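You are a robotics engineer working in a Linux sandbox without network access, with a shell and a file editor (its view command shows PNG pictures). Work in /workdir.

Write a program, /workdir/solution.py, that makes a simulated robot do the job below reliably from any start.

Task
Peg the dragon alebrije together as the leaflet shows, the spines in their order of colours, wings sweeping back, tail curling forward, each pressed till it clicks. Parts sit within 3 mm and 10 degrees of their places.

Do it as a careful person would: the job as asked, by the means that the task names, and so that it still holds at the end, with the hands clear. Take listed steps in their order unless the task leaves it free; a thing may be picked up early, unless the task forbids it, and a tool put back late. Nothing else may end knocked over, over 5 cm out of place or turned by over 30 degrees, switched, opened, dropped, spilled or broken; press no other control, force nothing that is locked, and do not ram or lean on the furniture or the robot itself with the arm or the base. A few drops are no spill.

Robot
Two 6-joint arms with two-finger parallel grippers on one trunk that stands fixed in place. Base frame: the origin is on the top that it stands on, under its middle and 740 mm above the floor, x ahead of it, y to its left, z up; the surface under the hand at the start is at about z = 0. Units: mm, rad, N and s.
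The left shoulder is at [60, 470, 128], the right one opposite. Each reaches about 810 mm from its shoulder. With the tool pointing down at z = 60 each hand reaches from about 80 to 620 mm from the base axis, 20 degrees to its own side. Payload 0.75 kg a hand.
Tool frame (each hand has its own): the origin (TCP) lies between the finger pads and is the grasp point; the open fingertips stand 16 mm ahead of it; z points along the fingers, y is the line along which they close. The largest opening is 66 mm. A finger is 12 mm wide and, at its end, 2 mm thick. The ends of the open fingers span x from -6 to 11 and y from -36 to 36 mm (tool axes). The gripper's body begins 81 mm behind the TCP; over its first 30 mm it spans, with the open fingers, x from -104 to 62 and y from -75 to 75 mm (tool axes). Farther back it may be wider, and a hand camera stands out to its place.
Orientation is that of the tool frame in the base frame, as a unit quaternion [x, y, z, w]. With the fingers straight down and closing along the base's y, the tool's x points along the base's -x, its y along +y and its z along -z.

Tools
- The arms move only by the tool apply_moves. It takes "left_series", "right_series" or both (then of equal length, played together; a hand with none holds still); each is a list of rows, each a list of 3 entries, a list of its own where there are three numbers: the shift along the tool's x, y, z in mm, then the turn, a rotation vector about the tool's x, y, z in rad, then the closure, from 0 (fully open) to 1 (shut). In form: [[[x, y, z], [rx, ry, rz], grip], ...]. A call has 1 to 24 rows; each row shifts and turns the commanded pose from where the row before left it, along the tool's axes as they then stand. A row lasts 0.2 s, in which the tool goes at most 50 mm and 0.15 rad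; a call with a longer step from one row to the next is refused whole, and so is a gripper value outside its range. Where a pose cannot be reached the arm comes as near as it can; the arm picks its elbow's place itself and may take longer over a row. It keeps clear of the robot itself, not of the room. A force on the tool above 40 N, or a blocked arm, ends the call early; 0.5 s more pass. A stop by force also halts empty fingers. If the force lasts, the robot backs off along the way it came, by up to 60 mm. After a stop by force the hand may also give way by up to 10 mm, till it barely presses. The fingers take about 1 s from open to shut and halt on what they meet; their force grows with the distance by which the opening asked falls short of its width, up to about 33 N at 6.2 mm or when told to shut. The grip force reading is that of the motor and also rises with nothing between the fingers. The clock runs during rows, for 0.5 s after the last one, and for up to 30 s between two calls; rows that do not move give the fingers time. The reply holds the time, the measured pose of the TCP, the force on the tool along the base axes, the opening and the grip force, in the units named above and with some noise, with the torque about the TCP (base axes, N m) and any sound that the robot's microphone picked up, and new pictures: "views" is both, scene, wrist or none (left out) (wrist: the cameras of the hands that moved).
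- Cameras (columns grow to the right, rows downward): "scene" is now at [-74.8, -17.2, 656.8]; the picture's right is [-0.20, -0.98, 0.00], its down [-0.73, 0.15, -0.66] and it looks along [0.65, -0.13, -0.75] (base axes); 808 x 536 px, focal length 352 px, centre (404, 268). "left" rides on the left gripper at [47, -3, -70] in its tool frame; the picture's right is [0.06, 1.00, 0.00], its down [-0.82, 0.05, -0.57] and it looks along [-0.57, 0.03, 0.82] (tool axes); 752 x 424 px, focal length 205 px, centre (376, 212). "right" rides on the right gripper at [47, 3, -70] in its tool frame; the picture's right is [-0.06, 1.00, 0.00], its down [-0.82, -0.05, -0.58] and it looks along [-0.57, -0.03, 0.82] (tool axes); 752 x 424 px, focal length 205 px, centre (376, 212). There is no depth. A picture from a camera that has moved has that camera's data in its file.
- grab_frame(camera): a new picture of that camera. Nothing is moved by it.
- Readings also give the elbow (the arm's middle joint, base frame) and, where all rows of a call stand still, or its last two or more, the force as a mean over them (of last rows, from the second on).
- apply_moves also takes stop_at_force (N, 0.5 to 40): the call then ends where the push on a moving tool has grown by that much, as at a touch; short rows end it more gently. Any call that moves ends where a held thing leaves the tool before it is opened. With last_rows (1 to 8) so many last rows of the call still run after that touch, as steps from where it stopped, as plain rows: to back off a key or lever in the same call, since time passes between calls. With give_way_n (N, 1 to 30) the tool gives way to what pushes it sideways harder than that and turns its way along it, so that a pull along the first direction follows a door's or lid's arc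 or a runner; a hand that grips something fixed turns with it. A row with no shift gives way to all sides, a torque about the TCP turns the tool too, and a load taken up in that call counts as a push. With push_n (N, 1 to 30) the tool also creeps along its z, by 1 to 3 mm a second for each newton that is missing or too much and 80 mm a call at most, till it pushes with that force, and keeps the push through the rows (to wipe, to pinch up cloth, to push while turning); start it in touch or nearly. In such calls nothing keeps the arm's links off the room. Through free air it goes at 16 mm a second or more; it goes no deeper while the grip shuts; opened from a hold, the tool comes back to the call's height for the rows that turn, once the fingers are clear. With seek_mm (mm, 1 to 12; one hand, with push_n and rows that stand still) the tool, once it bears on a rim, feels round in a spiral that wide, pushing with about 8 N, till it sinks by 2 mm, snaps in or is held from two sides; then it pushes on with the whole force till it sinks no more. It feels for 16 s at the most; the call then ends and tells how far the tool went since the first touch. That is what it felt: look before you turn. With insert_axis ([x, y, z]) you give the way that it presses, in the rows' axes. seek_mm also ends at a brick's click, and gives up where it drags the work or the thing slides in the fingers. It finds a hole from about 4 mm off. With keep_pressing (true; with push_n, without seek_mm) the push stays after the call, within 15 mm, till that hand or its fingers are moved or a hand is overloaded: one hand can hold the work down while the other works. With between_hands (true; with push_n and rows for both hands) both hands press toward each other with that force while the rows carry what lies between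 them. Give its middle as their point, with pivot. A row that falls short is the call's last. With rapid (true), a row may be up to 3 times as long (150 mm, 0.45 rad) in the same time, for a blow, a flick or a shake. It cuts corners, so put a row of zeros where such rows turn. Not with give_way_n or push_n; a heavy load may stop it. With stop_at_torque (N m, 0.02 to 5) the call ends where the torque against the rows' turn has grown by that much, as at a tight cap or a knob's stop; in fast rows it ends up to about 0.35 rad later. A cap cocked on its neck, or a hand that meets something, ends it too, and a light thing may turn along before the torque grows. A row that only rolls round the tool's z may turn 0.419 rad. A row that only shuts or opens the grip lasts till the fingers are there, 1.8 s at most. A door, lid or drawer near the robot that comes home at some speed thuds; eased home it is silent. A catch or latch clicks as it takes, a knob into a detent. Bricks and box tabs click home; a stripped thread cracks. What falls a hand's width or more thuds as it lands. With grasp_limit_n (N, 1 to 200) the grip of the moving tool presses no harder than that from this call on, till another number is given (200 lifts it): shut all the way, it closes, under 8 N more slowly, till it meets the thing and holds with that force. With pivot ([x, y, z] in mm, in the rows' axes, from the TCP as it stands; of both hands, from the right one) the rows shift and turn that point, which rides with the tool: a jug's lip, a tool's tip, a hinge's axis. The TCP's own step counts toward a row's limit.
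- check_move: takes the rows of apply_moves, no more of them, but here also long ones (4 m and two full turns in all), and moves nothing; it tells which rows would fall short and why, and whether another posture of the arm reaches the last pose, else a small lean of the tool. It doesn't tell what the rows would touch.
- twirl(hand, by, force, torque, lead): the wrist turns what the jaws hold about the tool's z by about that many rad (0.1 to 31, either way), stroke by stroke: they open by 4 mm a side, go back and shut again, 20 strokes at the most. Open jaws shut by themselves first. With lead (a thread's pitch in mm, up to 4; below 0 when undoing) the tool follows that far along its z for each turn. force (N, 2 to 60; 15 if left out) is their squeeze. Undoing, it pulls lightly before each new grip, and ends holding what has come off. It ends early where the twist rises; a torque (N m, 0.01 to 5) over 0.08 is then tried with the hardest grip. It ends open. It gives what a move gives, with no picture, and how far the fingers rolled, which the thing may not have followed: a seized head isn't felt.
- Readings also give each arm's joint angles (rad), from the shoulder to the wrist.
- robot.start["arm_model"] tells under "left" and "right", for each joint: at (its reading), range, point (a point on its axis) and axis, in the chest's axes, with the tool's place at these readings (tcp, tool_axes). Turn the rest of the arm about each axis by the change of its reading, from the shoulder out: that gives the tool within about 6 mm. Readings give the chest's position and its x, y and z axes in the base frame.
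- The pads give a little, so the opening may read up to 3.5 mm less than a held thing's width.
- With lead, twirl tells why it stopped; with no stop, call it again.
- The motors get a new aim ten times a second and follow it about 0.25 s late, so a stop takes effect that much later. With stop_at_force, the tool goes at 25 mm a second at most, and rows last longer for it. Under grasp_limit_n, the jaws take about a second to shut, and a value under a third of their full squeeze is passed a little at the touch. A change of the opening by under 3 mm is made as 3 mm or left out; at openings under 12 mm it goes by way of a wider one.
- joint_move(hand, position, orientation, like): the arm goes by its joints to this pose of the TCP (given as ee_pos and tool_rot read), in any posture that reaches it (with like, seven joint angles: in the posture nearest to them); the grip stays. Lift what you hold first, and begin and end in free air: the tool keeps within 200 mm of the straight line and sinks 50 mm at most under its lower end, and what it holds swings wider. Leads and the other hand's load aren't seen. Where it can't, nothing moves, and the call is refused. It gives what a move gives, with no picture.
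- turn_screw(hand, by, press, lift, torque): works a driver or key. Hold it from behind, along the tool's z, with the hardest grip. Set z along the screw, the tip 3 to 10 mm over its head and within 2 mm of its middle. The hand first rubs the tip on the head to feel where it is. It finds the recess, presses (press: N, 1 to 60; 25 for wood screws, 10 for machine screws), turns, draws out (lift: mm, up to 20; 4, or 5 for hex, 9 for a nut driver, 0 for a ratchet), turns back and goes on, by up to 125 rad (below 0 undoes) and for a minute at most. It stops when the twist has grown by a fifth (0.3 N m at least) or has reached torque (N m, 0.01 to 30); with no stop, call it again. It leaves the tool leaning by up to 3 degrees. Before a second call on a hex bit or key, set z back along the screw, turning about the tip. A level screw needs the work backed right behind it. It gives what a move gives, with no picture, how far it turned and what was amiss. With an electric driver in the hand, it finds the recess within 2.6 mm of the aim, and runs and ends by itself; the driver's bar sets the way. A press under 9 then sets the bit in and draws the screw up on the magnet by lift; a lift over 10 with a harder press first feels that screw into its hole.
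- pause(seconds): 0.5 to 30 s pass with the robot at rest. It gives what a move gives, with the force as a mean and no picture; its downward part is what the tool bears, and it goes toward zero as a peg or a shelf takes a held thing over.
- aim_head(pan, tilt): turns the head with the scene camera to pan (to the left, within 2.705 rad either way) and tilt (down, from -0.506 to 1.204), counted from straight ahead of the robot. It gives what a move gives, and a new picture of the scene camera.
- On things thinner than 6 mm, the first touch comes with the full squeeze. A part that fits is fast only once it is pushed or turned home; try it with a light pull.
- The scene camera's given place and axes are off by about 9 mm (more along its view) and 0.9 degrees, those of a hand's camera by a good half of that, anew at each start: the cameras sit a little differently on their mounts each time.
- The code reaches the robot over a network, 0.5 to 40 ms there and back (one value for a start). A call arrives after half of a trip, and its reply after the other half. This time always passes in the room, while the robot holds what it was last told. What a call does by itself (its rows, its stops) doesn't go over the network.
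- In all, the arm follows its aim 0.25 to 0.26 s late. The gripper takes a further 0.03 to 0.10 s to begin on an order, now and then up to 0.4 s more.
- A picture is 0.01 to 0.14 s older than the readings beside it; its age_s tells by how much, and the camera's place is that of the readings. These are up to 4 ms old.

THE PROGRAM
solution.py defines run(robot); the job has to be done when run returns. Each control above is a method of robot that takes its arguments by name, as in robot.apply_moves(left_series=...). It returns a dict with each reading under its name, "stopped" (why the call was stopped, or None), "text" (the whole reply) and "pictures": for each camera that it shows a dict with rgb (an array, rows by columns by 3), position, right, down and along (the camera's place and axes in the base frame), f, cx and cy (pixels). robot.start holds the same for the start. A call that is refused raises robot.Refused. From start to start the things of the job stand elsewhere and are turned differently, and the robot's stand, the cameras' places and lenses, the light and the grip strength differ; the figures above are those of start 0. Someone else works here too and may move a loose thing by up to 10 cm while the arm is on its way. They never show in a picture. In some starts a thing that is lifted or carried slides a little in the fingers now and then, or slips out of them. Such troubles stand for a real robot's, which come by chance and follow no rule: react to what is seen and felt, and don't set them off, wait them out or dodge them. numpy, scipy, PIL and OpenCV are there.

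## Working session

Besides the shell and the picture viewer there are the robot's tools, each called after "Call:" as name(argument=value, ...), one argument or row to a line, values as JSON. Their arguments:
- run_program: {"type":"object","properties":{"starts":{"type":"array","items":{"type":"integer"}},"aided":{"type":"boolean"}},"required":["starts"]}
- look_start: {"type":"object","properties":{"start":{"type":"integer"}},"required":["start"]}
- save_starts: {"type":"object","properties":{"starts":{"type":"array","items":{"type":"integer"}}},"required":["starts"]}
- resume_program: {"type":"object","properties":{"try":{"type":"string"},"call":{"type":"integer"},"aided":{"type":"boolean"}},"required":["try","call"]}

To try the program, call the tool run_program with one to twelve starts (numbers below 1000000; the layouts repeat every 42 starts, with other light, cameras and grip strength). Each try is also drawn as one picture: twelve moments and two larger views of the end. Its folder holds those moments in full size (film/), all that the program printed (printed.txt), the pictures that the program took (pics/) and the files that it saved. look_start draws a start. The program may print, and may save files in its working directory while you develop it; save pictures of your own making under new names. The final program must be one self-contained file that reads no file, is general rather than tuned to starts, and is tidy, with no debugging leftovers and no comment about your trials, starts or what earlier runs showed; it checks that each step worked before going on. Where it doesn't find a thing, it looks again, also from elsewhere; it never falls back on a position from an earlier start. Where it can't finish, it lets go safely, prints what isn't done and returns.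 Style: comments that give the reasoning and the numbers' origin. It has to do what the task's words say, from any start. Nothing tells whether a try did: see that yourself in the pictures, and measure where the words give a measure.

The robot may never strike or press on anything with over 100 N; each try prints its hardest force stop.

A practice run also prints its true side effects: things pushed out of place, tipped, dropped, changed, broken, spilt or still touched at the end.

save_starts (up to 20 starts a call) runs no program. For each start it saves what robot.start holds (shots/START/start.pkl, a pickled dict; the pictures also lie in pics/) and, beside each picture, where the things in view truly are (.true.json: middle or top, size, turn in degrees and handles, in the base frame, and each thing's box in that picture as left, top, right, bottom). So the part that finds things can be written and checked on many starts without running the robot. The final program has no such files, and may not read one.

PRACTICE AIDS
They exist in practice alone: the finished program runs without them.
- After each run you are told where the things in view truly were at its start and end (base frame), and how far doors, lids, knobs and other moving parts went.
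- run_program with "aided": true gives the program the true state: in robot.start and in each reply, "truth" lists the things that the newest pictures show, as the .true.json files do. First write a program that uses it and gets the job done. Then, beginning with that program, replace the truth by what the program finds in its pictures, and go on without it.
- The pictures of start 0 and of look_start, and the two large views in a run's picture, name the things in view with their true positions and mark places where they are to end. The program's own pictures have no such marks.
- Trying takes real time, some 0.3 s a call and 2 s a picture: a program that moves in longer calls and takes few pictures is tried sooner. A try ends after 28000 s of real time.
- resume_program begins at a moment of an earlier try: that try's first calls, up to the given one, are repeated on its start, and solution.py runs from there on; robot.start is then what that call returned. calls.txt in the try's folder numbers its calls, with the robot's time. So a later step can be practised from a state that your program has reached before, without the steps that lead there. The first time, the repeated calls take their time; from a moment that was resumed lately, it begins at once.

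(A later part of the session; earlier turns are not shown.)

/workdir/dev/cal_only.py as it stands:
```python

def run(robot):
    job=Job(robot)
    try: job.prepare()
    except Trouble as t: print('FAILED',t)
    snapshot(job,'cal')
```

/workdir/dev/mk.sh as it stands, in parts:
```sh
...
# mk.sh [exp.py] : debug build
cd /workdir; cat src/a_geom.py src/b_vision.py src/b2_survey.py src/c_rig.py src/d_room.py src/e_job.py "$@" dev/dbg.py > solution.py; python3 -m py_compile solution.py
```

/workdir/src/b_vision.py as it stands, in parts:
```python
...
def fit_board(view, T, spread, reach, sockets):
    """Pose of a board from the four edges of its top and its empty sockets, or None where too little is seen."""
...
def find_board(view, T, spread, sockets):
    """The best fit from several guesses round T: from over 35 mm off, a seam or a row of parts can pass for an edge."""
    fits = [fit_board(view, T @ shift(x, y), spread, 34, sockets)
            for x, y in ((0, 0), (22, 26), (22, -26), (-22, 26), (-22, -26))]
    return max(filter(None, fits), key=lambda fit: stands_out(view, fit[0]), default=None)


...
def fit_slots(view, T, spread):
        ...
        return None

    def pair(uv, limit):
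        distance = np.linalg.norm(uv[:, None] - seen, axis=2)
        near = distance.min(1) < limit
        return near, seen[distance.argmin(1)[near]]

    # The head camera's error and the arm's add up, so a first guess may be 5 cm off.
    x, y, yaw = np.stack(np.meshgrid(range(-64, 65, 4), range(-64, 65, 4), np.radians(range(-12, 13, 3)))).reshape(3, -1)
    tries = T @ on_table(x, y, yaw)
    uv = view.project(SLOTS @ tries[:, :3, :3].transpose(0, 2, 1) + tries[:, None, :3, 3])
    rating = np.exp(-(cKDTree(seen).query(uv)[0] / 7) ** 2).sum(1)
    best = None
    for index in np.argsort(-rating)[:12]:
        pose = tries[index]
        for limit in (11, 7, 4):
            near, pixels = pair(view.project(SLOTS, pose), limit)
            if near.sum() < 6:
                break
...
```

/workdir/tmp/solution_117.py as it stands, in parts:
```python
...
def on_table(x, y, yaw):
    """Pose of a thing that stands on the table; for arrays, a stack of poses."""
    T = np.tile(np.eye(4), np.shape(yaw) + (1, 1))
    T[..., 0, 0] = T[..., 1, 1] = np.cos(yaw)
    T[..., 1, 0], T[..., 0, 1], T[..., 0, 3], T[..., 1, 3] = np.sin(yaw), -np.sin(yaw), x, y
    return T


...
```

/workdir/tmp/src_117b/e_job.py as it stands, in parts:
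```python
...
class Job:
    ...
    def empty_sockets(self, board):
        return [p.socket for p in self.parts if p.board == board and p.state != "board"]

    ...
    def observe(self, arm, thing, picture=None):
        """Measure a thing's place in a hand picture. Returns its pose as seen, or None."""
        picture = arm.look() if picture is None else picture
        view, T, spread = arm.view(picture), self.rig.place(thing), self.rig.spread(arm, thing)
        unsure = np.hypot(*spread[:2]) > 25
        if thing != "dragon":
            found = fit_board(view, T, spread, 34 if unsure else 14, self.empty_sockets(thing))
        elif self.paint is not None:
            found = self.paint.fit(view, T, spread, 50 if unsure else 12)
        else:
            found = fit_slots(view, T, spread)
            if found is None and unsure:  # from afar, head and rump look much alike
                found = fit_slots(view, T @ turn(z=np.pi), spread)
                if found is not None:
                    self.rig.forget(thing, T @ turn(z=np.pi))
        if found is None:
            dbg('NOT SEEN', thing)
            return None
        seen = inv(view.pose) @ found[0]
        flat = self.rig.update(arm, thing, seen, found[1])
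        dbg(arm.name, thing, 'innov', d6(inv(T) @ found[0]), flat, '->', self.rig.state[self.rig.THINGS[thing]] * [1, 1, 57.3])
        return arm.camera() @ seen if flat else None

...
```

```bash
cd /workdir && python3 - <<'P'
s=open('src/e_job.py').read()
a='''            found = fit_board(view, T, spread, 34 if unsure else 14, self.empty_sockets(thing))
'''
assert a in s
s=s.replace(a,'''            sockets = self.empty_sockets(thing)
            found = find_board(view, T, spread, sockets) if unsure else fit_board(view, T, spread, 14, sockets)
''');open('src/e_job.py','w').write(s)
s=open('src/b_vision.py').read()
a='''    x, y, yaw = np.stack(np.meshgrid(range(-64, 65, 4), range(-64, 65, 4), np.radians(range(-12, 13, 3)))).reshape(3, -1)
    tries = T @ on_table(x, y, yaw)
'''
assert a in s
s=s.replace(a,'''    grid = np.meshgrid(range(-64, 65, 4), range(-64, 65, 4), np.radians(range(-12, 13, 3)))
    tries = T @ on_table(*np.reshape(grid, (3, -1)))
''')
s=s.replace('''"""The best fit from several guesses round T: from over 35 mm off, a seam or a row of parts can pass for an edge."""''','''"""The best fit from several guesses round T: from over 35 mm off, a seam or a part can pass for an edge."""''')
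open('src/b_vision.py','w').write(s)
P
bash dev/final.sh tmp/solution_119.py; diff tmp/solution_117.py tmp/solution_119.py; bash dev/mk.sh dev/cal_only.py
```

```text
2306 lines, longest 120
12a13
> from scipy.spatial import cKDTree
335a337,343
> def find_board(view, T, spread, sockets):
>     """The best fit from several guesses round T: from over 35 mm off, a seam or a part can pass for an edge."""
>     fits = [fit_board(view, T @ shift(x, y), spread, 34, sockets)
>             for x, y in ((0, 0), (22, 26), (22, -26), (-22, 26), (-22, -26))]
>     return max(filter(None, fits), key=lambda fit: stands_out(view, fit[0]), default=None)
> 
> 
370,373c378,382
<     tries = [T @ on_table(x, y, a) for x in range(-32, 33, 4) for y in range(-32, 33, 4)
<              for a in np.radians(range(-12, 13, 3))]
<     uv = np.array([view.project(SLOTS, t) for t in tries])
<     rating = np.exp(-(np.linalg.norm(uv[:, :, None] - seen, axis=3).min(2) / 7) ** 2).sum(1)
---
>     # The head camera's error and the arm's add up, so a first guess may be 5 cm off.
>     grid = np.meshgrid(range(-64, 65, 4), range(-64, 65, 4), np.radians(range(-12, 13, 3)))
>     tries = T @ on_table(*np.reshape(grid, (3, -1)))
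>     uv = view.project(SLOTS @ tries[:, :3, :3].transpose(0, 2, 1) + tries[:, None, :3, 3])
>     rating = np.exp(-(cKDTree(seen).query(uv)[0] / 7) ** 2).sum(1)
375c384
<     for index in np.argsort(-rating)[:8]:
---
>     for index in np.argsort(-rating)[:12]:
1440c1449,1450
<             found = fit_board(view, T, spread, 34 if unsure else 14, self.empty_sockets(thing))
---
>             sockets = self.empty_sockets(thing)
>             found = find_board(view, T, spread, sockets) if unsure else fit_board(view, T, spread, 14, sockets)
```

Call:
run_program(
  starts=[1130,1038],
  aided=true,
)

```text
start 1130: the program ran to its end; ended at 78 s after 25 calls; force stops 0; side effects: none; picture: runs/119_start1130/film.png
truly, at the start (base frame, mm): dragon body middle [314.0, 95.0, 62.0], turned -161.0 degrees; red spine middle [295.0, 435.0, 28.0], turned -54.0 degrees; orange spine middle [262.0, 379.0, 31.0], turned -54.0 degrees; yellow spine middle [355.0, 355.0, 34.0], turned -54.0 degrees; green spine middle [321.0, 299.0, 35.0], turned -54.0 degrees; blue spine middle [232.0, 420.0, 34.0], turned -54.0 degrees; purple spine middle [325.0, 395.0, 31.0], turned -54.0 degrees; pink spine middle [292.0, 339.0, 28.0], turned -54.0 degrees; white horn middle [237.0, -349.0, 34.0], turned -67.0 degrees; yellow ear middle [198.0, -257.0, 39.0], turned -67.0 degrees; orange wing middle [248.0, -271.0, 56.0], turned -67.0 degrees; white horn middle [256.0, -395.0, 34.0], turned -67.0 degrees; yellow ear middle [218.0, -303.0, 39.0], turned -67.0 degrees; orange wing middle [284.0, -256.0, 56.0], turned -67.0 degrees; green tail middle [313.0, -363.0, 63.0], turned -67.0 degrees; spine drying board middle [301.0, 377.0, 9.0], turned -54.0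 degrees
truly, at the end (base frame, mm): dragon body middle [314.0, 95.0, 62.0], turned -161.0 degrees; red spine middle [295.0, 435.0, 28.0], turned -54.0 degrees; orange spine middle [262.0, 379.0, 31.0], turned -54.0 degrees; yellow spine middle [355.0, 355.0, 34.0], turned -54.0 degrees; green spine middle [321.0, 299.0, 35.0], turned -54.0 degrees; blue spine middle [232.0, 420.0, 34.0], turned -54.0 degrees; purple spine middle [325.0, 395.0, 31.0], turned -54.0 degrees; pink spine middle [292.0, 339.0, 28.0], turned -54.0 degrees; white horn middle [237.0, -349.0, 34.0], turned -67.0 degrees; yellow ear middle [198.0, -257.0, 39.0], turned -67.0 degrees; orange wing middle [248.0, -271.0, 56.0], turned -67.0 degrees; white horn middle [256.0, -395.0, 34.0], turned -67.0 degrees; yellow ear middle [218.0, -303.0, 39.0], turned -67.0 degrees; orange wing middle [284.0, -256.0, 56.0], turned -67.0 degrees; green tail middle [313.0, -363.0, 63.0], turned -67.0 degrees; spine drying board middle [301.0, 377.0, 9.0], turned -54.0 degrees

start 1038: the program ran to its end; ended at 82 s after 25 calls; force stops 0; side effects: none; picture: runs/119_start1038/film.png
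truly, at the start (base frame, mm): dragon body middle [252.0, -58.0, 62.0], turned -87.0 degrees; red spine middle [233.0, 361.0, 28.0], turned -67.0 degrees; orange spine middle [188.0, 315.0, 31.0], turned -67.0 degrees; yellow spine middle [272.0, 269.0, 34.0], turned -67.0 degrees; green spine middle [227.0, 223.0, 35.0], turned -67.0 degrees; blue spine middle [168.0, 361.0, 34.0], turned -67.0 degrees; purple spine middle [253.0, 315.0, 31.0], turned -67.0 degrees; pink spine middle [207.0, 269.0, 28.0], turned -67.0 degrees; white horn middle [265.0, -386.0, 34.0], turned -102.0 degrees; yellow ear middle [286.0, -288.0, 39.0], turned -102.0 degrees; orange wing middle [318.0, -328.0, 56.0], turned -102.0 degrees; white horn middle [254.0, -435.0, 34.0], turned -102.0 degrees; yellow ear middle [275.0, -337.0, 39.0], turned -102.0 degrees; orange wing middle [357.0, -337.0, 56.0], turned -102.0 degrees; green tail middle [320.0, -441.0, 63.0], turned -102.0 degrees; leaflet middle [485.0, 9.0, 133.0], turned -98.0 degrees
truly, at the end (base frame, mm): dragon body middle [252.0, -58.0, 62.0], turned -87.0 degrees; red spine middle [233.0, 361.0, 28.0], turned -67.0 degrees; orange spine middle [188.0, 315.0, 31.0], turned -67.0 degrees; yellow spine middle [272.0, 269.0, 34.0], turned -67.0 degrees; green spine middle [227.0, 223.0, 35.0], turned -67.0 degrees; blue spine middle [168.0, 361.0, 34.0], turned -67.0 degrees; purple spine middle [253.0, 315.0, 31.0], turned -67.0 degrees; pink spine middle [207.0, 269.0, 28.0], turned -67.0 degrees; white horn middle [265.0, -386.0, 34.0], turned -102.0 degrees; yellow ear middle [286.0, -288.0, 39.0], turned -102.0 degrees; orange wing middle [318.0, -328.0, 56.0], turned -102.0 degrees; white horn middle [254.0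, -435.0, 34.0], turned -102.0 degrees; yellow ear middle [275.0, -337.0, 39.0], turned -102.0 degrees; orange wing middle [357.0, -337.0, 56.0], turned -102.0 degrees; green tail middle [320.0, -441.0, 63.0], turned -102.0 degrees; wing drying board middle [304.0, -369.0, 9.0], turned -102.0 degrees
```

```bash
cd /workdir && cp tmp/solution_119.py solution.py; for d in runs/119_*; do echo $d; grep -v "travel\|REPLY\|PIC\|rough" $d/dbg.txt | cut -c1-150 | head -22; done
```

```text
runs/119_start1038
[4 12] right dragon innov [ 7.54 34.88 -3.12  2.01  0.17  0.16] True -> [248.11 -59.12 -86.69]
[5 15] right dragon innov [ 0.19  0.   -0.02  0.08 -0.12 -0.12] True -> [247.88 -58.82 -87.18]
[6 18] right dragon innov [-1.69 -0.27  0.37 -0.18  0.38  0.06] True -> [246.58 -56.92 -86.72]
[9 25] right right board innov [ 7.12 28.26 -0.09 -0.1  -0.22 -0.52] True -> [ 298.27 -367.54 -101.47]
[11 32] right right board innov [-1.94  2.22  0.2   0.15  0.03 -0.02] True -> [ 300.49 -365.97 -101.33]
[13 39] right right board innov [-0.52  0.23  0.34 -0.19 -0.26  0.01] True -> [ 300.74 -365.29 -101.51]
[14 43] fingers [-2.68 -2.3  -0.23  0.26 -0.42  0.15] cal [0.18 0.15 0.09 1.4  0.56 0.19]
[15 48] left dragon innov [13.66  1.96  6.15  0.69 -1.61 -3.29] True -> [249.43 -57.57 -87.35]
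[16 52] left dragon innov [ 2.82 -0.79  0.23  0.11 -0.22  0.02] True -> [250.9  -58.3  -87.55]
[17 57] left dragon innov [-1.68 -0.53 -0.24  0.26  0.22 -0.19] True -> [250.04 -57.97 -87.39]
[19 63] left left board innov [13.88  4.46 -1.85 -0.03 -0.05  3.12] True -> [222.45 304.26 -66.88]
[21 70] left left board innov [-0.24 -0.57  0.05  0.02  0.01  0.1 ] True -> [221.94 304.08 -66.82]
[23 76] left left board innov [-0.21  0.5   0.25 -0.    0.01  0.04] True -> [221.87 304.24 -66.8 ]
[24 80] fingers [ 3.41 -0.43 -5.48 -0.32  0.37  0.31] cal [ 0.48  0.18 -0.34 -0.46  1.71 -2.55]
[24 80] colours [0 1 2 3 4 5 6] [1.38 2.65 0.39 2.1  2.5  1.37 2.61]
[25 82] changed dragon 0.0
[25 82] changed left board 0.0
[25 82] changed right board 0.0
runs/119_start1130
[4 12] left dragon innov [-42.02   1.37   1.2   -1.45   1.27   0.83] True -> [ 320.6    85.35 -159.16]
[5 14] left dragon innov [-0.22 -1.03  0.06  0.21  0.05 -0.01] True -> [ 322.59   85.48 -161.36]
[6 17] left dragon innov [ 3.46  0.42  4.33 -0.12 -0.08 -0.14] True -> [ 317.34   92.42 -161.67]
[8 22] left left board innov [ 6.39 22.34 -0.2   0.04 -0.01 -1.3 ] True -> [305.72 376.29 -54.19]
[10 28] left left board innov [-3.99 -2.99  0.29  0.11 -0.04 -0.03] True -> [302.87 374.45 -54.03]
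[12 36] left left board innov [ 0.48  0.29  0.25  0.04 -0.15  0.04] True -> [303.38 374.77 -53.99]
[13 39] fingers [-5.6   7.12 -4.38 -0.66 -0.11 -0.3 ] cal [-0.04 -0.06 -0.01 -1.13 -0.87  2.75]
[13 39] colours [0 1 2 3 4 5 6] [1.88 2.74 0.82 1.98 2.62 1.45 2.49]
[14 45] right dragon innov [  8.22 -14.15  11.9   -2.84  -3.9   -2.24] True -> [ 316.9    94.18 -161.25]
[15 48] right dragon innov [ 1.36 -0.23 -0.71 -0.09 -0.06  0.2 ] True -> [ 315.65   93.24 -161.4 ]
[16 51] right dragon innov [-1.57 -0.71  0.09  0.04  0.18 -0.1 ] True -> [ 316.05   93.47 -161.35]
[19 59] right right board innov [14.24 19.46  0.47  0.16 -0.27 -0.9 ] True -> [ 262.17 -316.75  -67.45]
[21 66] right right board innov [-1.46  1.56  0.42  0.02  0.08  0.09] True -> [ 261.34 -314.87  -67.46]
[23 72] right right board innov [ 0.65 -0.49 -0.29  0.02 -0.13  0.08] True -> [ 261.82 -314.92  -67.33]
[24 76] fingers [-5.52  0.16 -1.94 -0.06 -0.38  0.  ] cal [ 1.17  0.01 -0.03 -3.52 -0.92 -2.25]
[25 78] changed dragon 0.0
[25 78] changed left board 0.0
[25 78] changed right board 0.0
```

```bash
cd /workdir && cmp solution.py tmp/solution_119.py && cp -r src tmp/src_119 && rm -rf tmp/src_117b; grep -c "dbg\|truth" solution.py
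```

```text
0
```

Call:
run_program(
  starts=[1135,1136,1137,1138,1139,1140,1141,1142,1143,1144,1145,1146],
)

```text
start 1135: the program ran to its end; ended at 931 s after 659 calls; force stops 0; side effects: none; picture: runs/120_start1135/film.png
truly, at the start (base frame, mm): dragon body middle [179.0, 27.0, 62.0], turned -81.0 degrees; red spine middle [268.0, 387.0, 28.0], turned -92.0 degrees; orange spine middle [207.0, 364.0, 31.0], turned -92.0 degrees; yellow spine middle [265.0, 287.0, 34.0], turned -92.0 degrees; green spine middle [204.0, 264.0, 35.0], turned -92.0 degrees; blue spine middle [209.0, 414.0, 34.0], turned -92.0 degrees; purple spine middle [266.0, 337.0, 31.0], turned -92.0 degrees; pink spine middle [205.0, 314.0, 28.0], turned -92.0 degrees; white horn middle [434.0, -317.0, 34.0], turned -68.0 degrees; yellow ear middle [396.0, -225.0, 39.0], turned -68.0 degrees; orange wing middle [445.0, -240.0, 56.0], turned -68.0 degrees; white horn middle [453.0, -364.0, 34.0], turned -68.0 degrees; yellow ear middle [415.0, -271.0, 39.0], turned -68.0 degrees; orange wing middle [482.0, -224.0, 56.0], turned -68.0 degrees; green tail middle [510.0, -332.0, 63.0], turned -68.0 degrees; spine drying board middle [236.0, 338.0, 9.0], turned -92.0 degrees
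truly, at the end (base frame, mm): dragon body middle [132.0, -109.0, 62.0], turned 71.0 degrees; red spine middle [120.0, -144.0, 96.0], turned 71.0 degrees; orange spine middle [128.0, -121.0, 101.0], turned 71.0 degrees; yellow spine middle [136.0, -98.0, 104.0], turned 71.0 degrees; green spine middle [144.0, -75.0, 105.0], turned 71.0 degrees; blue spine middle [152.0, -52.0, 103.0], turned 71.0 degrees; purple spine middle [160.0, -29.0, 99.0], turned 71.0 degrees; pink spine middle [168.0, -6.0, 94.0], turned 71.0 degrees; white horn middle [80.0, -219.0, 137.0], turned 68.0 degrees; yellow ear middle [85.0, -183.0, 145.0], turned 71.0 degrees; orange wing middle [165.0, -103.0, 125.0], turned 71.0 degrees; white horn middle [105.0, -228.0, 137.0], turned 73.0 degrees; yellow ear middle [123.0, -196.0, 145.0], turned 71.0 degrees; orange wing middle [110.0, -84.0, 125.0], turned 71.0 degrees; green tail middle [184.0, 37.0, 124.0], turned 70.0 degrees; spine drying board middle [254.0, 332.0, 9.0], turned -92.0 degrees
All parts have clicked home.

start 1136: the program ran to its end; ended at 851 s after 556 calls; force stops 0; side effects: none; picture: runs/120_start1136/film.png
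truly, at the start (base frame, mm): dragon body middle [203.0, -167.0, 62.0], turned 176.0 degrees; red spine middle [314.0, 269.0, 28.0], turned -76.0 degrees; orange spine middle [262.0, 231.0, 31.0], turned -76.0 degrees; yellow spine middle [338.0, 172.0, 34.0], turned -76.0 degrees; green spine middle [286.0, 133.0, 35.0], turned -76.0 degrees; blue spine middle [250.0, 279.0, 34.0], turned -76.0 degrees; purple spine middle [326.0, 221.0, 31.0], turned -76.0 degrees; pink spine middle [274.0, 182.0, 28.0], turned -76.0 degrees; white horn middle [279.0, -418.0, 34.0], turned -74.0 degrees; yellow ear middle [251.0, -322.0, 39.0], turned -74.0 degrees; orange wing middle [299.0, -342.0, 56.0], turned -74.0 degrees; white horn middle [292.0, -466.0, 34.0], turned -74.0 degrees; yellow ear middle [265.0, -370.0, 39.0], turned -74.0 degrees; orange wing middle [337.0, -331.0, 56.0], turned -74.0 degrees; green tail middle [353.0, -441.0, 63.0], turned -74.0 degrees; spine drying board middle [297.0, 213.0, 9.0], turned -76.0 degrees
truly, at the end (base frame, mm): dragon body middle [218.0, -87.0, 62.0], turned 128.0 degrees; red spine middle [241.0, -117.0, 96.0], turned 128.0 degrees; orange spine middle [226.0, -97.0, 101.0], turned 128.0 degrees; yellow spine middle [211.0, -78.0, 104.0], turned 129.0 degrees; green spine middle [196.0, -59.0, 105.0], turned 129.0 degrees; blue spine middle [181.0, -40.0, 103.0], turned 128.0 degrees; purple spine middle [165.0, -20.0, 99.0], turned 128.0 degrees; pink spine middle [150.0, -1.0, 94.0], turned 128.0 degrees; white horn middle [283.0, -191.0, 137.0], turned 129.0 degrees; yellow ear middle [255.0, -167.0, 145.0], turned 128.0 degrees; orange wing middle [231.0, -56.0, 125.0], turned 128.0 degrees; white horn middle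 [304.0, -174.0, 137.0], turned 125.0 degrees; yellow ear middle [287.0, -142.0, 145.0], turned 128.0 degrees; orange wing middle [185.0, -92.0, 125.0], turned 128.0 degrees; green tail middle [122.0, 34.0, 124.0], turned 128.0 degrees; wing drying board middle [309.0, -382.0, 9.0], turned -74.0 degrees
All parts have clicked home.

start 1137: the program ran to its end; ended at 975 s after 670 calls; force stops 0; side effects: none; picture: runs/120_start1137/film.png
truly, at the start (base frame, mm): dragon body middle [241.0, -11.0, 62.0], turned -166.0 degrees; red spine middle [277.0, 299.0, 28.0], turned -76.0 degrees; orange spine middle [225.0, 260.0, 31.0], turned -76.0 degrees; yellow spine middle [301.0, 202.0, 34.0], turned -76.0 degrees; green spine middle [249.0, 163.0, 35.0], turned -76.0 degrees; blue spine middle [212.0, 308.0, 34.0], turned -76.0 degrees; purple spine middle [289.0, 250.0, 31.0], turned -76.0 degrees; pink spine middle [237.0, 211.0, 28.0], turned -76.0 degrees; white horn middle [209.0, -376.0, 34.0], turned -59.0 degrees; yellow ear middle [158.0, -291.0, 39.0], turned -59.0 degrees; orange wing middle [208.0, -298.0, 56.0], turned -59.0 degrees; white horn middle [235.0, -419.0, 34.0], turned -59.0 degrees; yellow ear middle [183.0, -334.0, 39.0], turned -59.0 degrees; orange wing middle [243.0, -277.0, 56.0], turned -59.0 degrees; green tail middle [287.0, -379.0, 63.0], turned -59.0 degrees; spine drying board middle [260.0, 243.0, 9.0], turned -76.0 degrees
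truly, at the end (base frame, mm): dragon body middle [267.0, -71.0, 62.0], turned 171.0 degrees; red spine middle [305.0, -76.0, 96.0], turned 171.0 degrees; orange spine middle [280.0, -73.0, 101.0], turned 171.0 degrees; yellow spine middle [256.0, -69.0, 104.0], turned 171.0 degrees; green spine middle [232.0, -65.0, 105.0], turned 171.0 degrees; blue spine middle [208.0, -61.0, 103.0], turned 170.0 degrees; purple spine middle [183.0, -58.0, 99.0], turned 170.0 degrees; pink spine middle [159.0, -54.0, 94.0], turned 170.0 degrees; white horn middle [385.0, -103.0, 137.0], turned 166.0 degrees; yellow ear middle [349.0, -103.0, 145.0], turned 171.0 degrees; orange wing middle [256.0, -39.0, 125.0], turned 171.0 degrees; white horn middle [390.0, -76.0, 137.0], turned 170.0 degrees; yellow ear middle [355.0, -64.0, 145.0], turned 171.0 degrees; orange wing middle [247.0, -97.0, 125.0], turned 171.0 degrees; green tail middle [114.0, -47.0, 124.0], turned 171.0 degrees; wing drying board middle [232.0, -330.0, 9.0], turned -59.0 degrees
All parts have clicked home.

start 1138: the program ran to its end; ended at 860 s after 601 calls; force stops 0; side effects: none; picture: runs/120_start1138/film.png
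truly, at the start (base frame, mm): dragon body middle [240.0, 33.0, 62.0], turned 144.0 degrees; red spine middle [294.0, 367.0, 28.0], turned -119.0 degrees; orange spine middle [229.0, 374.0, 31.0], turned -119.0 degrees; yellow spine middle [245.0, 279.0, 34.0], turned -119.0 degrees; green spine middle [181.0, 286.0, 35.0], turned -119.0 degrees; blue spine middle [253.0, 418.0, 34.0], turned -119.0 degrees; purple spine middle [269.0, 323.0, 31.0], turned -119.0 degrees; pink spine middle [205.0, 330.0, 28.0], turned -119.0 degrees; white horn middle [246.0, -330.0, 34.0], turned -105.0 degrees; yellow ear middle [272.0, -233.0, 39.0], turned -105.0 degrees; orange wing middle [302.0, -275.0, 56.0], turned -105.0 degrees; white horn middle [233.0, -378.0, 34.0], turned -105.0 degrees; yellow ear middle [259.0, -282.0, 39.0], turned -105.0 degrees; orange wing middle [341.0, -285.0, 56.0], turned -105.0 degrees; green tail middle [298.0, -388.0, 63.0], turned -105.0 degrees; leaflet middle [543.0, 118.0, 133.0], turned -96.0 degrees
truly, at the end (base frame, mm): dragon body middle [277.0, -83.0, 62.0], turned 149.0 degrees; red spine middle [310.0, -102.0, 96.0], turned 149.0 degrees; orange spine middle [289.0, -89.0, 101.0], turned 150.0 degrees; yellow spine middle [267.0, -77.0, 104.0], turned 149.0 degrees; green spine middle [246.0, -64.0, 105.0], turned 149.0 degrees; blue spine middle [225.0, -52.0, 103.0], turned 149.0 degrees; purple spine middle [204.0, -39.0, 99.0], turned 149.0 degrees; pink spine middle [183.0, -26.0, 94.0], turned 149.0 degrees; white horn middle [375.0, -157.0, 137.0], turned 147.0 degrees; yellow ear middle [340.0, -144.0, 145.0], turned 149.0 degrees; orange wing middle [278.0, -49.0, 125.0], turned 149.0 degrees; white horn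 middle [389.0, -133.0, 137.0], turned 145.0 degrees; yellow ear middle [361.0, -109.0, 145.0], turned 149.0 degrees; orange wing middle [248.0, -99.0, 125.0], turned 149.0 degrees; green tail middle [144.0, -3.0, 124.0], turned 150.0 degrees; spine drying board middle [245.0, 337.0, 9.0], turned -119.0 degrees
All parts have clicked home.

start 1139: the program ran to its end; ended at 886 s after 614 calls; force stops 0; side effects: none; picture: runs/120_start1139/film.png
truly, at the start (base frame, mm): dragon body middle [291.0, -23.0, 62.0], turned 79.0 degrees; red spine middle [270.0, 381.0, 28.0], turned -105.0 degrees; orange spine middle [206.0, 372.0, 31.0], turned -105.0 degrees; yellow spine middle [245.0, 284.0, 34.0], turned -105.0 degrees; green spine middle [181.0, 275.0, 35.0], turned -105.0 degrees; blue spine middle [219.0, 420.0, 34.0], turned -105.0 degrees; purple spine middle [258.0, 333.0, 31.0], turned -105.0 degrees; pink spine middle [194.0, 323.0, 28.0], turned -105.0 degrees; white horn middle [224.0, -388.0, 34.0], turned -67.0 degrees; yellow ear middle [186.0, -296.0, 39.0], turned -67.0 degrees; orange wing middle [235.0, -311.0, 56.0], turned -67.0 degrees; white horn middle [244.0, -435.0, 34.0], turned -67.0 degrees; yellow ear middle [205.0, -342.0, 39.0], turned -67.0 degrees; orange wing middle [272.0, -295.0, 56.0], turned -67.0 degrees; green tail middle [301.0, -402.0, 63.0], turned -67.0 degrees; wing drying board middle [247.0, -352.0, 9.0], turned -67.0 degrees
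truly, at the end (base frame, mm): dragon body middle [280.0, -96.0, 62.0], turned 130.0 degrees; red spine middle [304.0, -125.0, 96.0], turned 129.0 degrees; orange spine middle [289.0, -106.0, 101.0], turned 129.0 degrees; yellow spine middle [273.0, -87.0, 104.0], turned 129.0 degrees; green spine middle [258.0, -68.0, 105.0], turned 130.0 degrees; blue spine middle [242.0, -49.0, 103.0], turned 130.0 degrees; purple spine middle [226.0, -31.0, 99.0], turned 129.0 degrees; pink spine middle [211.0, -12.0, 94.0], turned 130.0 degrees; white horn middle [347.0, -198.0, 137.0], turned 129.0 degrees; yellow ear middle [319.0, -175.0, 145.0], turned 129.0 degrees; orange wing middle [292.0, -65.0, 125.0], turned 129.0 degrees; white horn middle [368.0, -181.0, 137.0], turned 125.0 degrees; yellow ear middle [350.0, -149.0, 145.0], turned 130.0 degrees; orange wing middle [248.0, -102.0, 125.0], turned 129.0 degrees; green tail middle [182.0, 23.0, 124.0], turned 129.0 degrees; wing drying board middle [247.0, -349.0, 9.0], turned -67.0 degrees
All parts have clicked home.

start 1140: the program ran to its end; ended at 845 s after 576 calls; force stops 0; side effects: none; picture: runs/120_start1140/film.png
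truly, at the start (base frame, mm): dragon body middle [296.0, 48.0, 62.0], turned 103.0 degrees; red spine middle [341.0, 402.0, 28.0], turned -87.0 degrees; orange spine middle [283.0, 374.0, 31.0], turned -87.0 degrees; yellow spine middle [347.0, 302.0, 34.0], turned -87.0 degrees; green spine middle [288.0, 274.0, 35.0], turned -87.0 degrees; blue spine middle [280.0, 424.0, 34.0], turned -87.0 degrees; purple spine middle [344.0, 352.0, 31.0], turned -87.0 degrees; pink spine middle [285.0, 324.0, 28.0], turned -87.0 degrees; white horn middle [147.0, -324.0, 34.0], turned -55.0 degrees; yellow ear middle [91.0, -242.0, 39.0], turned -55.0 degrees; orange wing middle [142.0, -246.0, 56.0], turned -55.0 degrees; white horn middle [176.0, -365.0, 34.0], turned -55.0 degrees; yellow ear middle [119.0, -283.0, 39.0], turned -55.0 degrees; orange wing middle [175.0, -223.0, 56.0], turned -55.0 degrees; green tail middle [225.0, -322.0, 63.0], turned -55.0 degrees; leaflet middle [557.0, 66.0, 133.0], turned -97.0 degrees
truly, at the end (base frame, mm): dragon body middle [298.0, -94.0, 62.0], turned 128.0 degrees; red spine middle [321.0, -123.0, 96.0], turned 128.0 degrees; orange spine middle [306.0, -104.0, 101.0], turned 128.0 degrees; yellow spine middle [291.0, -85.0, 104.0], turned 128.0 degrees; green spine middle [276.0, -66.0, 105.0], turned 128.0 degrees; blue spine middle [261.0, -46.0, 103.0], turned 128.0 degrees; purple spine middle [246.0, -27.0, 99.0], turned 128.0 degrees; pink spine middle [230.0, -8.0, 94.0], turned 128.0 degrees; white horn middle [363.0, -198.0, 137.0], turned 128.0 degrees; yellow ear middle [336.0, -173.0, 145.0], turned 129.0 degrees; orange wing middle [311.0, -63.0, 125.0], turned 128.0 degrees; white horn middle [384.0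, -181.0, 137.0], turned 130.0 degrees; yellow ear middle [367.0, -149.0, 145.0], turned 128.0 degrees; orange wing middle [265.0, -99.0, 125.0], turned 128.0 degrees; green tail middle [202.0, 27.0, 124.0], turned 129.0 degrees; spine drying board middle [322.0, 349.0, 9.0], turned -87.0 degrees
All parts have clicked home.

start 1141: the program ran to its end; ended at 839 s after 580 calls; force stops 0; side effects: none; picture: runs/120_start1141/film.png
truly, at the start (base frame, mm): dragon body middle [298.0, -7.0, 62.0], turned 69.0 degrees; red spine middle [346.0, 398.0, 28.0], turned -116.0 degrees; orange spine middle [281.0, 402.0, 31.0], turned -116.0 degrees; yellow spine middle [302.0, 308.0, 34.0], turned -116.0 degrees; green spine middle [237.0, 312.0, 35.0], turned -116.0 degrees; blue spine middle [304.0, 447.0, 34.0], turned -116.0 degrees; purple spine middle [324.0, 353.0, 31.0], turned -116.0 degrees; pink spine middle [259.0, 357.0, 28.0], turned -116.0 degrees; white horn middle [349.0, -356.0, 34.0], turned -97.0 degrees; yellow ear middle [362.0, -257.0, 39.0], turned -97.0 degrees; orange wing middle [397.0, -294.0, 56.0], turned -97.0 degrees; white horn middle [343.0, -406.0, 34.0], turned -97.0 degrees; yellow ear middle [355.0, -307.0, 39.0], turned -97.0 degrees; orange wing middle [437.0, -299.0, 56.0], turned -97.0 degrees; green tail middle [408.0, -406.0, 63.0], turned -97.0 degrees; leaflet middle [574.0, 63.0, 133.0], turned -90.0 degrees
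truly, at the end (base frame, mm): dragon body middle [167.0, -125.0, 62.0], turned 52.0 degrees; red spine middle [144.0, -154.0, 96.0], turned 52.0 degrees; orange spine middle [159.0, -135.0, 101.0], turned 52.0 degrees; yellow spine middle [174.0, -116.0, 104.0], turned 52.0 degrees; green spine middle [189.0, -96.0, 105.0], turned 52.0 degrees; blue spine middle [203.0, -77.0, 103.0], turned 52.0 degrees; purple spine middle [218.0, -57.0, 99.0], turned 52.0 degrees; pink spine middle [233.0, -38.0, 94.0], turned 53.0 degrees; white horn middle [82.0, -213.0, 137.0], turned 56.0 degrees; yellow ear middle [98.0, -180.0, 145.0], turned 52.0 degrees; orange wing middle [200.0, -129.0, 125.0], turned 52.0 degrees; white horn middle [103.0, -229.0, 137.0], turned 56.0 degrees; yellow ear middle [130.0, -205.0, 145.0], turned 52.0 degrees; orange wing middle [154.0, -94.0, 125.0], turned 52.0 degrees; green tail middle [261.0, -2.0, 124.0], turned 52.0 degrees; spine drying board middle [297.0, 367.0, 9.0], turned -116.0 degrees
All parts have clicked home.

start 1142: the program ran to its end; ended at 861 s after 595 calls; force stops 0; side effects: none; picture: runs/120_start1142/film.png
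truly, at the start (base frame, mm): dragon body middle [276.0, -155.0, 62.0], turned -14.0 degrees; red spine middle [255.0, 257.0, 28.0], turned -93.0 degrees; orange spine middle [194.0, 235.0, 31.0], turned -93.0 degrees; yellow spine middle [250.0, 157.0, 34.0], turned -93.0 degrees; green spine middle [189.0, 135.0, 35.0], turned -93.0 degrees; blue spine middle [196.0, 285.0, 34.0], turned -93.0 degrees; purple spine middle [252.0, 207.0, 31.0], turned -93.0 degrees; pink spine middle [191.0, 185.0, 28.0], turned -93.0 degrees; white horn middle [374.0, -435.0, 34.0], turned -55.0 degrees; yellow ear middle [316.0, -353.0, 39.0], turned -55.0 degrees; orange wing middle [367.0, -356.0, 56.0], turned -55.0 degrees; white horn middle [403.0, -476.0, 34.0], turned -55.0 degrees; yellow ear middle [345.0, -394.0, 39.0], turned -55.0 degrees; orange wing middle [400.0, -333.0, 56.0], turned -55.0 degrees; green tail middle [451.0, -432.0, 63.0], turned -55.0 degrees; wing drying board middle [388.0, -394.0, 9.0], turned -55.0 degrees
truly, at the end (base frame, mm): dragon body middle [192.0, -65.0, 62.0], turned 12.0 degrees; red spine middle [156.0, -73.0, 96.0], turned 12.0 degrees; orange spine middle [180.0, -67.0, 101.0], turned 12.0 degrees; yellow spine middle [203.0, -62.0, 104.0], turned 12.0 degrees; green spine middle [227.0, -57.0, 105.0], turned 12.0 degrees; blue spine middle [251.0, -51.0, 103.0], turned 13.0 degrees; purple spine middle [275.0, -46.0, 99.0], turned 13.0 degrees; pink spine middle [299.0, -41.0, 94.0], turned 13.0 degrees; white horn middle [71.0, -78.0, 137.0], turned 12.0 degrees; yellow ear middle [104.0, -64.0, 145.0], turned 12.0 degrees; orange wing middle [215.0, -89.0, 125.0], turned 12.0 degrees; white horn middle [77.0, -104.0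, 137.0], turned 12.0 degrees; yellow ear middle [113.0, -103.0, 145.0], turned 12.0 degrees; orange wing middle [202.0, -33.0, 125.0], turned 12.0 degrees; green tail middle [343.0, -31.0, 124.0], turned 11.0 degrees; wing drying board middle [388.0, -393.0, 9.0], turned -55.0 degrees
All parts have clicked home.

start 1143: the program ran to its end; ended at 853 s after 596 calls; force stops 0; side effects: none; picture: runs/120_start1143/film.png
truly, at the start (base frame, mm): dragon body middle [219.0, -46.0, 62.0], turned 51.0 degrees; red spine middle [432.0, 322.0, 28.0], turned -99.0 degrees; orange spine middle [369.0, 306.0, 31.0], turned -99.0 degrees; yellow spine middle [417.0, 223.0, 34.0], turned -99.0 degrees; green spine middle [354.0, 207.0, 35.0], turned -99.0 degrees; blue spine middle [377.0, 356.0, 34.0], turned -99.0 degrees; purple spine middle [425.0, 272.0, 31.0], turned -99.0 degrees; pink spine middle [361.0, 257.0, 28.0], turned -99.0 degrees; white horn middle [239.0, -401.0, 34.0], turned -95.0 degrees; yellow ear middle [248.0, -302.0, 39.0], turned -95.0 degrees; orange wing middle [285.0, -337.0, 56.0], turned -95.0 degrees; white horn middle [235.0, -451.0, 34.0], turned -95.0 degrees; yellow ear middle [244.0, -352.0, 39.0], turned -95.0 degrees; orange wing middle [325.0, -341.0, 56.0], turned -95.0 degrees; green tail middle [300.0, -449.0, 63.0], turned -95.0 degrees; wing drying board middle [276.0, -380.0, 9.0], turned -95.0 degrees
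truly, at the end (base frame, mm): dragon body middle [159.0, -99.0, 62.0], turned 52.0 degrees; red spine middle [136.0, -129.0, 96.0], turned 52.0 degrees; orange spine middle [151.0, -109.0, 101.0], turned 51.0 degrees; yellow spine middle [167.0, -90.0, 104.0], turned 52.0 degrees; green spine middle [182.0, -71.0, 105.0], turned 52.0 degrees; blue spine middle [197.0, -51.0, 103.0], turned 52.0 degrees; purple spine middle [212.0, -32.0, 99.0], turned 52.0 degrees; pink spine middle [227.0, -13.0, 94.0], turned 53.0 degrees; white horn middle [74.0, -187.0, 137.0], turned 55.0 degrees; yellow ear middle [91.0, -154.0, 145.0], turned 52.0 degrees; orange wing middle [192.0, -104.0, 125.0], turned 52.0 degrees; white horn middle [95.0, -203.0, 137.0], turned 46.0 degrees; yellow ear middle [123.0, -179.0, 145.0], turned 52.0 degrees; orange wing middle [147.0, -68.0, 125.0], turned 52.0 degrees; green tail middle [255.0, 23.0, 124.0], turned 52.0 degrees; wing drying board middle [277.0, -377.0, 9.0], turned -94.0 degrees
All parts have clicked home.

start 1144: the program ran to its end; ended at 958 s after 646 calls; force stops 0; side effects: none; picture: runs/120_start1144/film.png
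truly, at the start (base frame, mm): dragon body middle [292.0, -106.0, 62.0], turned 74.0 degrees; red spine middle [225.0, 263.0, 28.0], turned -106.0 degrees; orange spine middle [161.0, 256.0, 31.0], turned -106.0 degrees; yellow spine middle [197.0, 167.0, 34.0], turned -106.0 degrees; green spine middle [133.0, 160.0, 35.0], turned -106.0 degrees; blue spine middle [175.0, 304.0, 34.0], turned -106.0 degrees; purple spine middle [211.0, 215.0, 31.0], turned -106.0 degrees; pink spine middle [147.0, 208.0, 28.0], turned -106.0 degrees; white horn middle [262.0, -420.0, 34.0], turned -126.0 degrees; yellow ear middle [321.0, -339.0, 39.0], turned -126.0 degrees; orange wing middle [334.0, -389.0, 56.0], turned -126.0 degrees; white horn middle [232.0, -460.0, 34.0], turned -126.0 degrees; yellow ear middle [291.0, -380.0, 39.0], turned -126.0 degrees; orange wing middle [366.0, -413.0, 56.0], turned -126.0 degrees; green tail middle [289.0, -492.0, 63.0], turned -126.0 degrees; wing drying board middle [305.0, -421.0, 9.0], turned -126.0 degrees
truly, at the end (base frame, mm): dragon body middle [171.0, -55.0, 62.0], turned 18.0 degrees; red spine middle [136.0, -67.0, 96.0], turned 17.0 degrees; orange spine middle [159.0, -59.0, 101.0], turned 18.0 degrees; yellow spine middle [182.0, -52.0, 104.0], turned 18.0 degrees; green spine middle [206.0, -44.0, 105.0], turned 18.0 degrees; blue spine middle [229.0, -37.0, 103.0], turned 18.0 degrees; purple spine middle [252.0, -29.0, 99.0], turned 18.0 degrees; pink spine middle [276.0, -22.0, 94.0], turned 18.0 degrees; white horn middle [52.0, -80.0, 137.0], turned 19.0 degrees; yellow ear middle [84.0, -62.0, 145.0], turned 18.0 degrees; orange wing middle [196.0, -78.0, 125.0], turned 18.0 degrees; white horn middle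 [60.0, -105.0, 137.0], turned 19.0 degrees; yellow ear middle [96.0, -101.0, 145.0], turned 18.0 degrees; orange wing middle [178.0, -23.0, 125.0], turned 18.0 degrees; green tail middle [319.0, -8.0, 124.0], turned 17.0 degrees; wing drying board middle [314.0, -418.0, 9.0], turned -127.0 degrees
red spine: the dragon is not where it was
All parts have clicked home.

start 1145: the program ran to its end; ended at 935 s after 670 calls; force stops 0; side effects: none; picture: runs/120_start1145/film.png
truly, at the start (base frame, mm): dragon body middle [252.0, 61.0, 62.0], turned 158.0 degrees; red spine middle [336.0, 409.0, 28.0], turned -100.0 degrees; orange spine middle [272.0, 395.0, 31.0], turned -100.0 degrees; yellow spine middle [318.0, 310.0, 34.0], turned -100.0 degrees; green spine middle [255.0, 296.0, 35.0], turned -100.0 degrees; blue spine middle [281.0, 444.0, 34.0], turned -100.0 degrees; purple spine middle [327.0, 359.0, 31.0], turned -100.0 degrees; pink spine middle [263.0, 345.0, 28.0], turned -100.0 degrees; white horn middle [238.0, -347.0, 34.0], turned -113.0 degrees; yellow ear middle [277.0, -255.0, 39.0], turned -113.0 degrees; orange wing middle [301.0, -300.0, 56.0], turned -113.0 degrees; white horn middle [219.0, -393.0, 34.0], turned -113.0 degrees; yellow ear middle [257.0, -301.0, 39.0], turned -113.0 degrees; orange wing middle [338.0, -315.0, 56.0], turned -113.0 degrees; green tail middle [282.0, -411.0, 63.0], turned -113.0 degrees; leaflet middle [579.0, 49.0, 133.0], turned -101.0 degrees
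truly, at the end (base frame, mm): dragon body middle [309.0, -83.0, 62.0], turned 135.0 degrees; red spine middle [336.0, -109.0, 96.0], turned 135.0 degrees; orange spine middle [318.0, -92.0, 101.0], turned 135.0 degrees; yellow spine middle [301.0, -75.0, 104.0], turned 135.0 degrees; green spine middle [284.0, -57.0, 105.0], turned 135.0 degrees; blue spine middle [266.0, -40.0, 103.0], turned 135.0 degrees; purple spine middle [249.0, -23.0, 99.0], turned 135.0 degrees; pink spine middle [231.0, -6.0, 94.0], turned 135.0 degrees; white horn middle [386.0, -178.0, 137.0], turned 140.0 degrees; yellow ear middle [356.0, -157.0, 145.0], turned 135.0 degrees; orange wing middle [318.0, -50.0, 125.0], turned 135.0 degrees; white horn middle [405.0, -158.0, 137.0], turned 132.0 degrees; yellow ear middle [384.0, -128.0, 145.0], turned 135.0 degrees; orange wing middle [277.0, -92.0, 125.0], turned 135.0 degrees; green tail middle [199.0, 26.0, 124.0], turned 135.0 degrees; spine drying board middle [303.0, 364.0, 9.0], turned -100.0 degrees
All parts have clicked home.

start 1146: the program ran to its end; ended at 849 s after 594 calls; force stops 0; side effects: none; picture: runs/120_start1146/film.png
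truly, at the start (base frame, mm): dragon body middle [299.0, 32.0, 62.0], turned 95.0 degrees; red spine middle [276.0, 386.0, 28.0], turned -93.0 degrees; orange spine middle [214.0, 365.0, 31.0], turned -93.0 degrees; yellow spine middle [270.0, 286.0, 34.0], turned -93.0 degrees; green spine middle [208.0, 265.0, 35.0], turned -93.0 degrees; blue spine middle [217.0, 414.0, 34.0], turned -93.0 degrees; purple spine middle [273.0, 336.0, 31.0], turned -93.0 degrees; pink spine middle [211.0, 315.0, 28.0], turned -93.0 degrees; white horn middle [299.0, -335.0, 34.0], turned -84.0 degrees; yellow ear middle [288.0, -236.0, 39.0], turned -84.0 degrees; orange wing middle [332.0, -264.0, 56.0], turned -84.0 degrees; white horn middle [304.0, -385.0, 34.0], turned -84.0 degrees; yellow ear middle [294.0, -286.0, 39.0], turned -84.0 degrees; orange wing middle [371.0, -259.0, 56.0], turned -84.0 degrees; green tail middle [368.0, -370.0, 63.0], turned -84.0 degrees; leaflet middle [576.0, 168.0, 133.0], turned -78.0 degrees
truly, at the end (base frame, mm): dragon body middle [268.0, -48.0, 62.0], turned 149.0 degrees; red spine middle [300.0, -67.0, 96.0], turned 148.0 degrees; orange spine middle [279.0, -54.0, 101.0], turned 149.0 degrees; yellow spine middle [258.0, -42.0, 104.0], turned 149.0 degrees; green spine middle [237.0, -29.0, 105.0], turned 148.0 degrees; blue spine middle [216.0, -16.0, 103.0], turned 149.0 degrees; purple spine middle [195.0, -4.0, 99.0], turned 149.0 degrees; pink spine middle [174.0, 9.0, 94.0], turned 149.0 degrees; white horn middle [365.0, -122.0, 137.0], turned 146.0 degrees; yellow ear middle [331.0, -109.0, 145.0], turned 149.0 degrees; orange wing middle [269.0, -14.0, 125.0], turned 149.0 degrees; white horn middle [379.0, -99.0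, 137.0], turned 144.0 degrees; yellow ear middle [352.0, -75.0, 145.0], turned 149.0 degrees; orange wing middle [239.0, -64.0, 125.0], turned 149.0 degrees; green tail middle [136.0, 33.0, 124.0], turned 149.0 degrees; spine drying board middle [247.0, 335.0, 9.0], turned -93.0 degrees
All parts have clicked home.
```

```bash
cd /workdir; cat > tmp/m120.py <<'P'
import numpy as np
# dragon x,y,yaw ; then red,orange,yellow,green,blue,purple,pink,horn,ear,wing,horn,ear,wing,tail (x,y,yaw)
R={1135:[(132,-109,71),(120,-144,71),(128,-121,71),(136,-98,71),(144,-75,71),(152,-52,71),(160,-29,71),(168,-6,71),(80,-219,68),(85,-183,71),(165,-103,71),(105,-228,73),(123,-196,71),(110,-84,71),(184,37,70)],
1136:[(218,-87,128),(241,-117,128),(226,-97,128),(211,-78,129),(196,-59,129),(181,-40,128),(165,-20,128),(150,-1,128),(283,-191,129),(255,-167,128),(231,-56,128),(304,-174,125),(287,-142,128),(185,-92,128),(122,34,128)],
1137:[(267,-71,171),(305,-76,171),(280,-73,171),(256,-69,171),(232,-65,171),(208,-61,170),(183,-58,170),(159,-54,170),(385,-103,166),(349,-103,171),(256,-39,171),(390,-76,170),(355,-64,171),(247,-97,171),(114,-47,171)],
1138:[(277,-83,149),(310,-102,149),(289,-89,150),(267,-77,149),(246,-64,149),(225,-52,149),(204,-39,149),(183,-26,149),(375,-157,147),(340,-144,149),(278,-49,149),(389,-133,145),(361,-109,149),(248,-99,149),(144,-3,150)],
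1139:[(280,-96,130),(304,-125,129),(289,-106,129),(273,-87,129),(258,-68,130),(242,-49,130),(226,-31,129),(211,-12,130),(347,-198,129),(319,-175,129),(292,-65,129),(368,-181,125),(350,-149,130),(248,-102,129),(182,23,129)],
1140:[(298,-94,128),(321,-123,128),(306,-104,128),(291,-85,128),(276,-66,128),(261,-46,128),(246,-27,128),(230,-8,128),(363,-198,128),(336,-173,129),(311,-63,128),(384,-181,130),(367,-149,128),(265,-99,128),(202,27,129)],
1141:[(167,-125,52),(144,-154,52),(159,-135,52),(174,-116,52),(189,-96,52),(203,-77,52),(218,-57,52),(233,-38,53),(82,-213,56),(98,-180,52),(200,-129,52),(103,-229,56),(130,-205,52),(154,-94,52),(261,-2,52)],
1142:[(192,-65,12),(156,-73,12),(180,-67,12),(203,-62,12),(227,-57,12),(251,-51,13),(275,-46,13),(299,-41,13),(71,-78,12),(104,-64,12),(215,-89,12),(77,-104,12),(113,-103,12),(202,-33,12),(343,-31,11)],
1143:[(159,-99,52),(136,-129,52),(151,-109,51),(167,-90,52),(182,-71,52),(197,-51,52),(212,-32,52),(227,-13,53),(74,-187,55),(91,-154,52),(192,-104,52),(95,-203,46),(123,-179,52),(147,-68,52),(255,23,52)],
1144:[(171,-55,18),(136,-67,17),(159,-59,18),(182,-52,18),(206,-44,18),(229,-37,18),(252,-29,18),(276,-22,18),(52,-80,19),(84,-62,18),(196,-78,18),(60,-105,19),(96,-101,18),(178,-23,18),(319,-8,17)],
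1145:[(309,-83,135),(336,-109,135),(318,-92,135),(301,-75,135),(284,-57,135),(266,-40,135),(249,-23,135),(231,-6,135),(386,-178,140),(356,-157,135),(318,-50,135),(405,-158,132),(384,-128,135),(277,-92,135),(199,26,135)],
1146:[(268,-48,149),(300,-67,148),(279,-54,149),(258,-42,149),(237,-29,148),(216,-16,149),(195,-4,149),(174,9,149),(365,-122,146),(331,-109,149),(269,-14,149),(379,-99,144),(352,-75,149),(239,-64,149),(136,33,149)]}
A=np.array(list(R.values()),float);a=np.radians(A[:,:1,2]);d=A[:,1:,:2]-A[:,:1,:2]
L=np.stack([np.cos(a)*d[...,0]+np.sin(a)*d[...,1],np.cos(a)*d[...,1]-np.sin(a)*d[...,0]],-1)
print(np.median(L,0).round(1).tolist());print('max off median',np.linalg.norm(L-np.median(L,0),axis=2).max().round(1),'max turn',np.abs(A[:,1:,2]-A[:,:1,2]).max())
P
python3 tmp/m120.py; for s in 1135 1144; do echo == $s; grep -i "thud\|left the tool\|stopped" runs/120_start$s/calls.txt | cut -c1-160 | head -5; done; grep -il "thud" runs/120_*/calls.txt runs/120_*/printed.txt; head -3 runs/120_start1144/calls.txt | cut -c1-200; grep -n aim_head runs/120_start1144/calls.txt | cut -c1-120; ls runs/120_start1144/pics/*.png | head -40 | xargs -n1 basename | tr '\n' ' '
```

```text
[[-37.3, -0.3], [-12.8, -0.1], [11.4, -0.0], [36.1, -0.3], [60.6, -0.4], [85.0, -0.1], [109.6, -0.2], [-121.6, 12.9], [-85.6, 19.8], [16.5, -29.3], [-121.4, -13.9], [-85.6, -20.5], [16.4, 28.9], [154.9, 0.1]]
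max off median 1.8 max turn 6.0
== 1135
== 1144
1 3.8 s apply_moves
2 5.9 s apply_moves
3 7.0 s aim_head
3:3 7.0 s aim_head
25:25 82.0 s aim_head
60:60 158.3 s aim_head
000_left.png 000_right.png 000_scene.png 004_scene.png 005_right.png 006_right.png 008_right.png 012_right.png 014_right.png 017_right.png 021_left.png 023_left.png 024_left.png 027_left.png 030_left.png 033_left.png 037_scene.png 039_right.png 056_right.png 060_left.png 063_left.png 068_left.png 072_left.png 075_left.png 076_left.png 078_left.png 079_left.png 082_scene.png 083_right.png 087_right.png 099_right.png 101_left.png 104_left.png 129_left.png 131_left.png 134_left.png 138_left.png 140_left.png 142_left.png 162_left.png 
```

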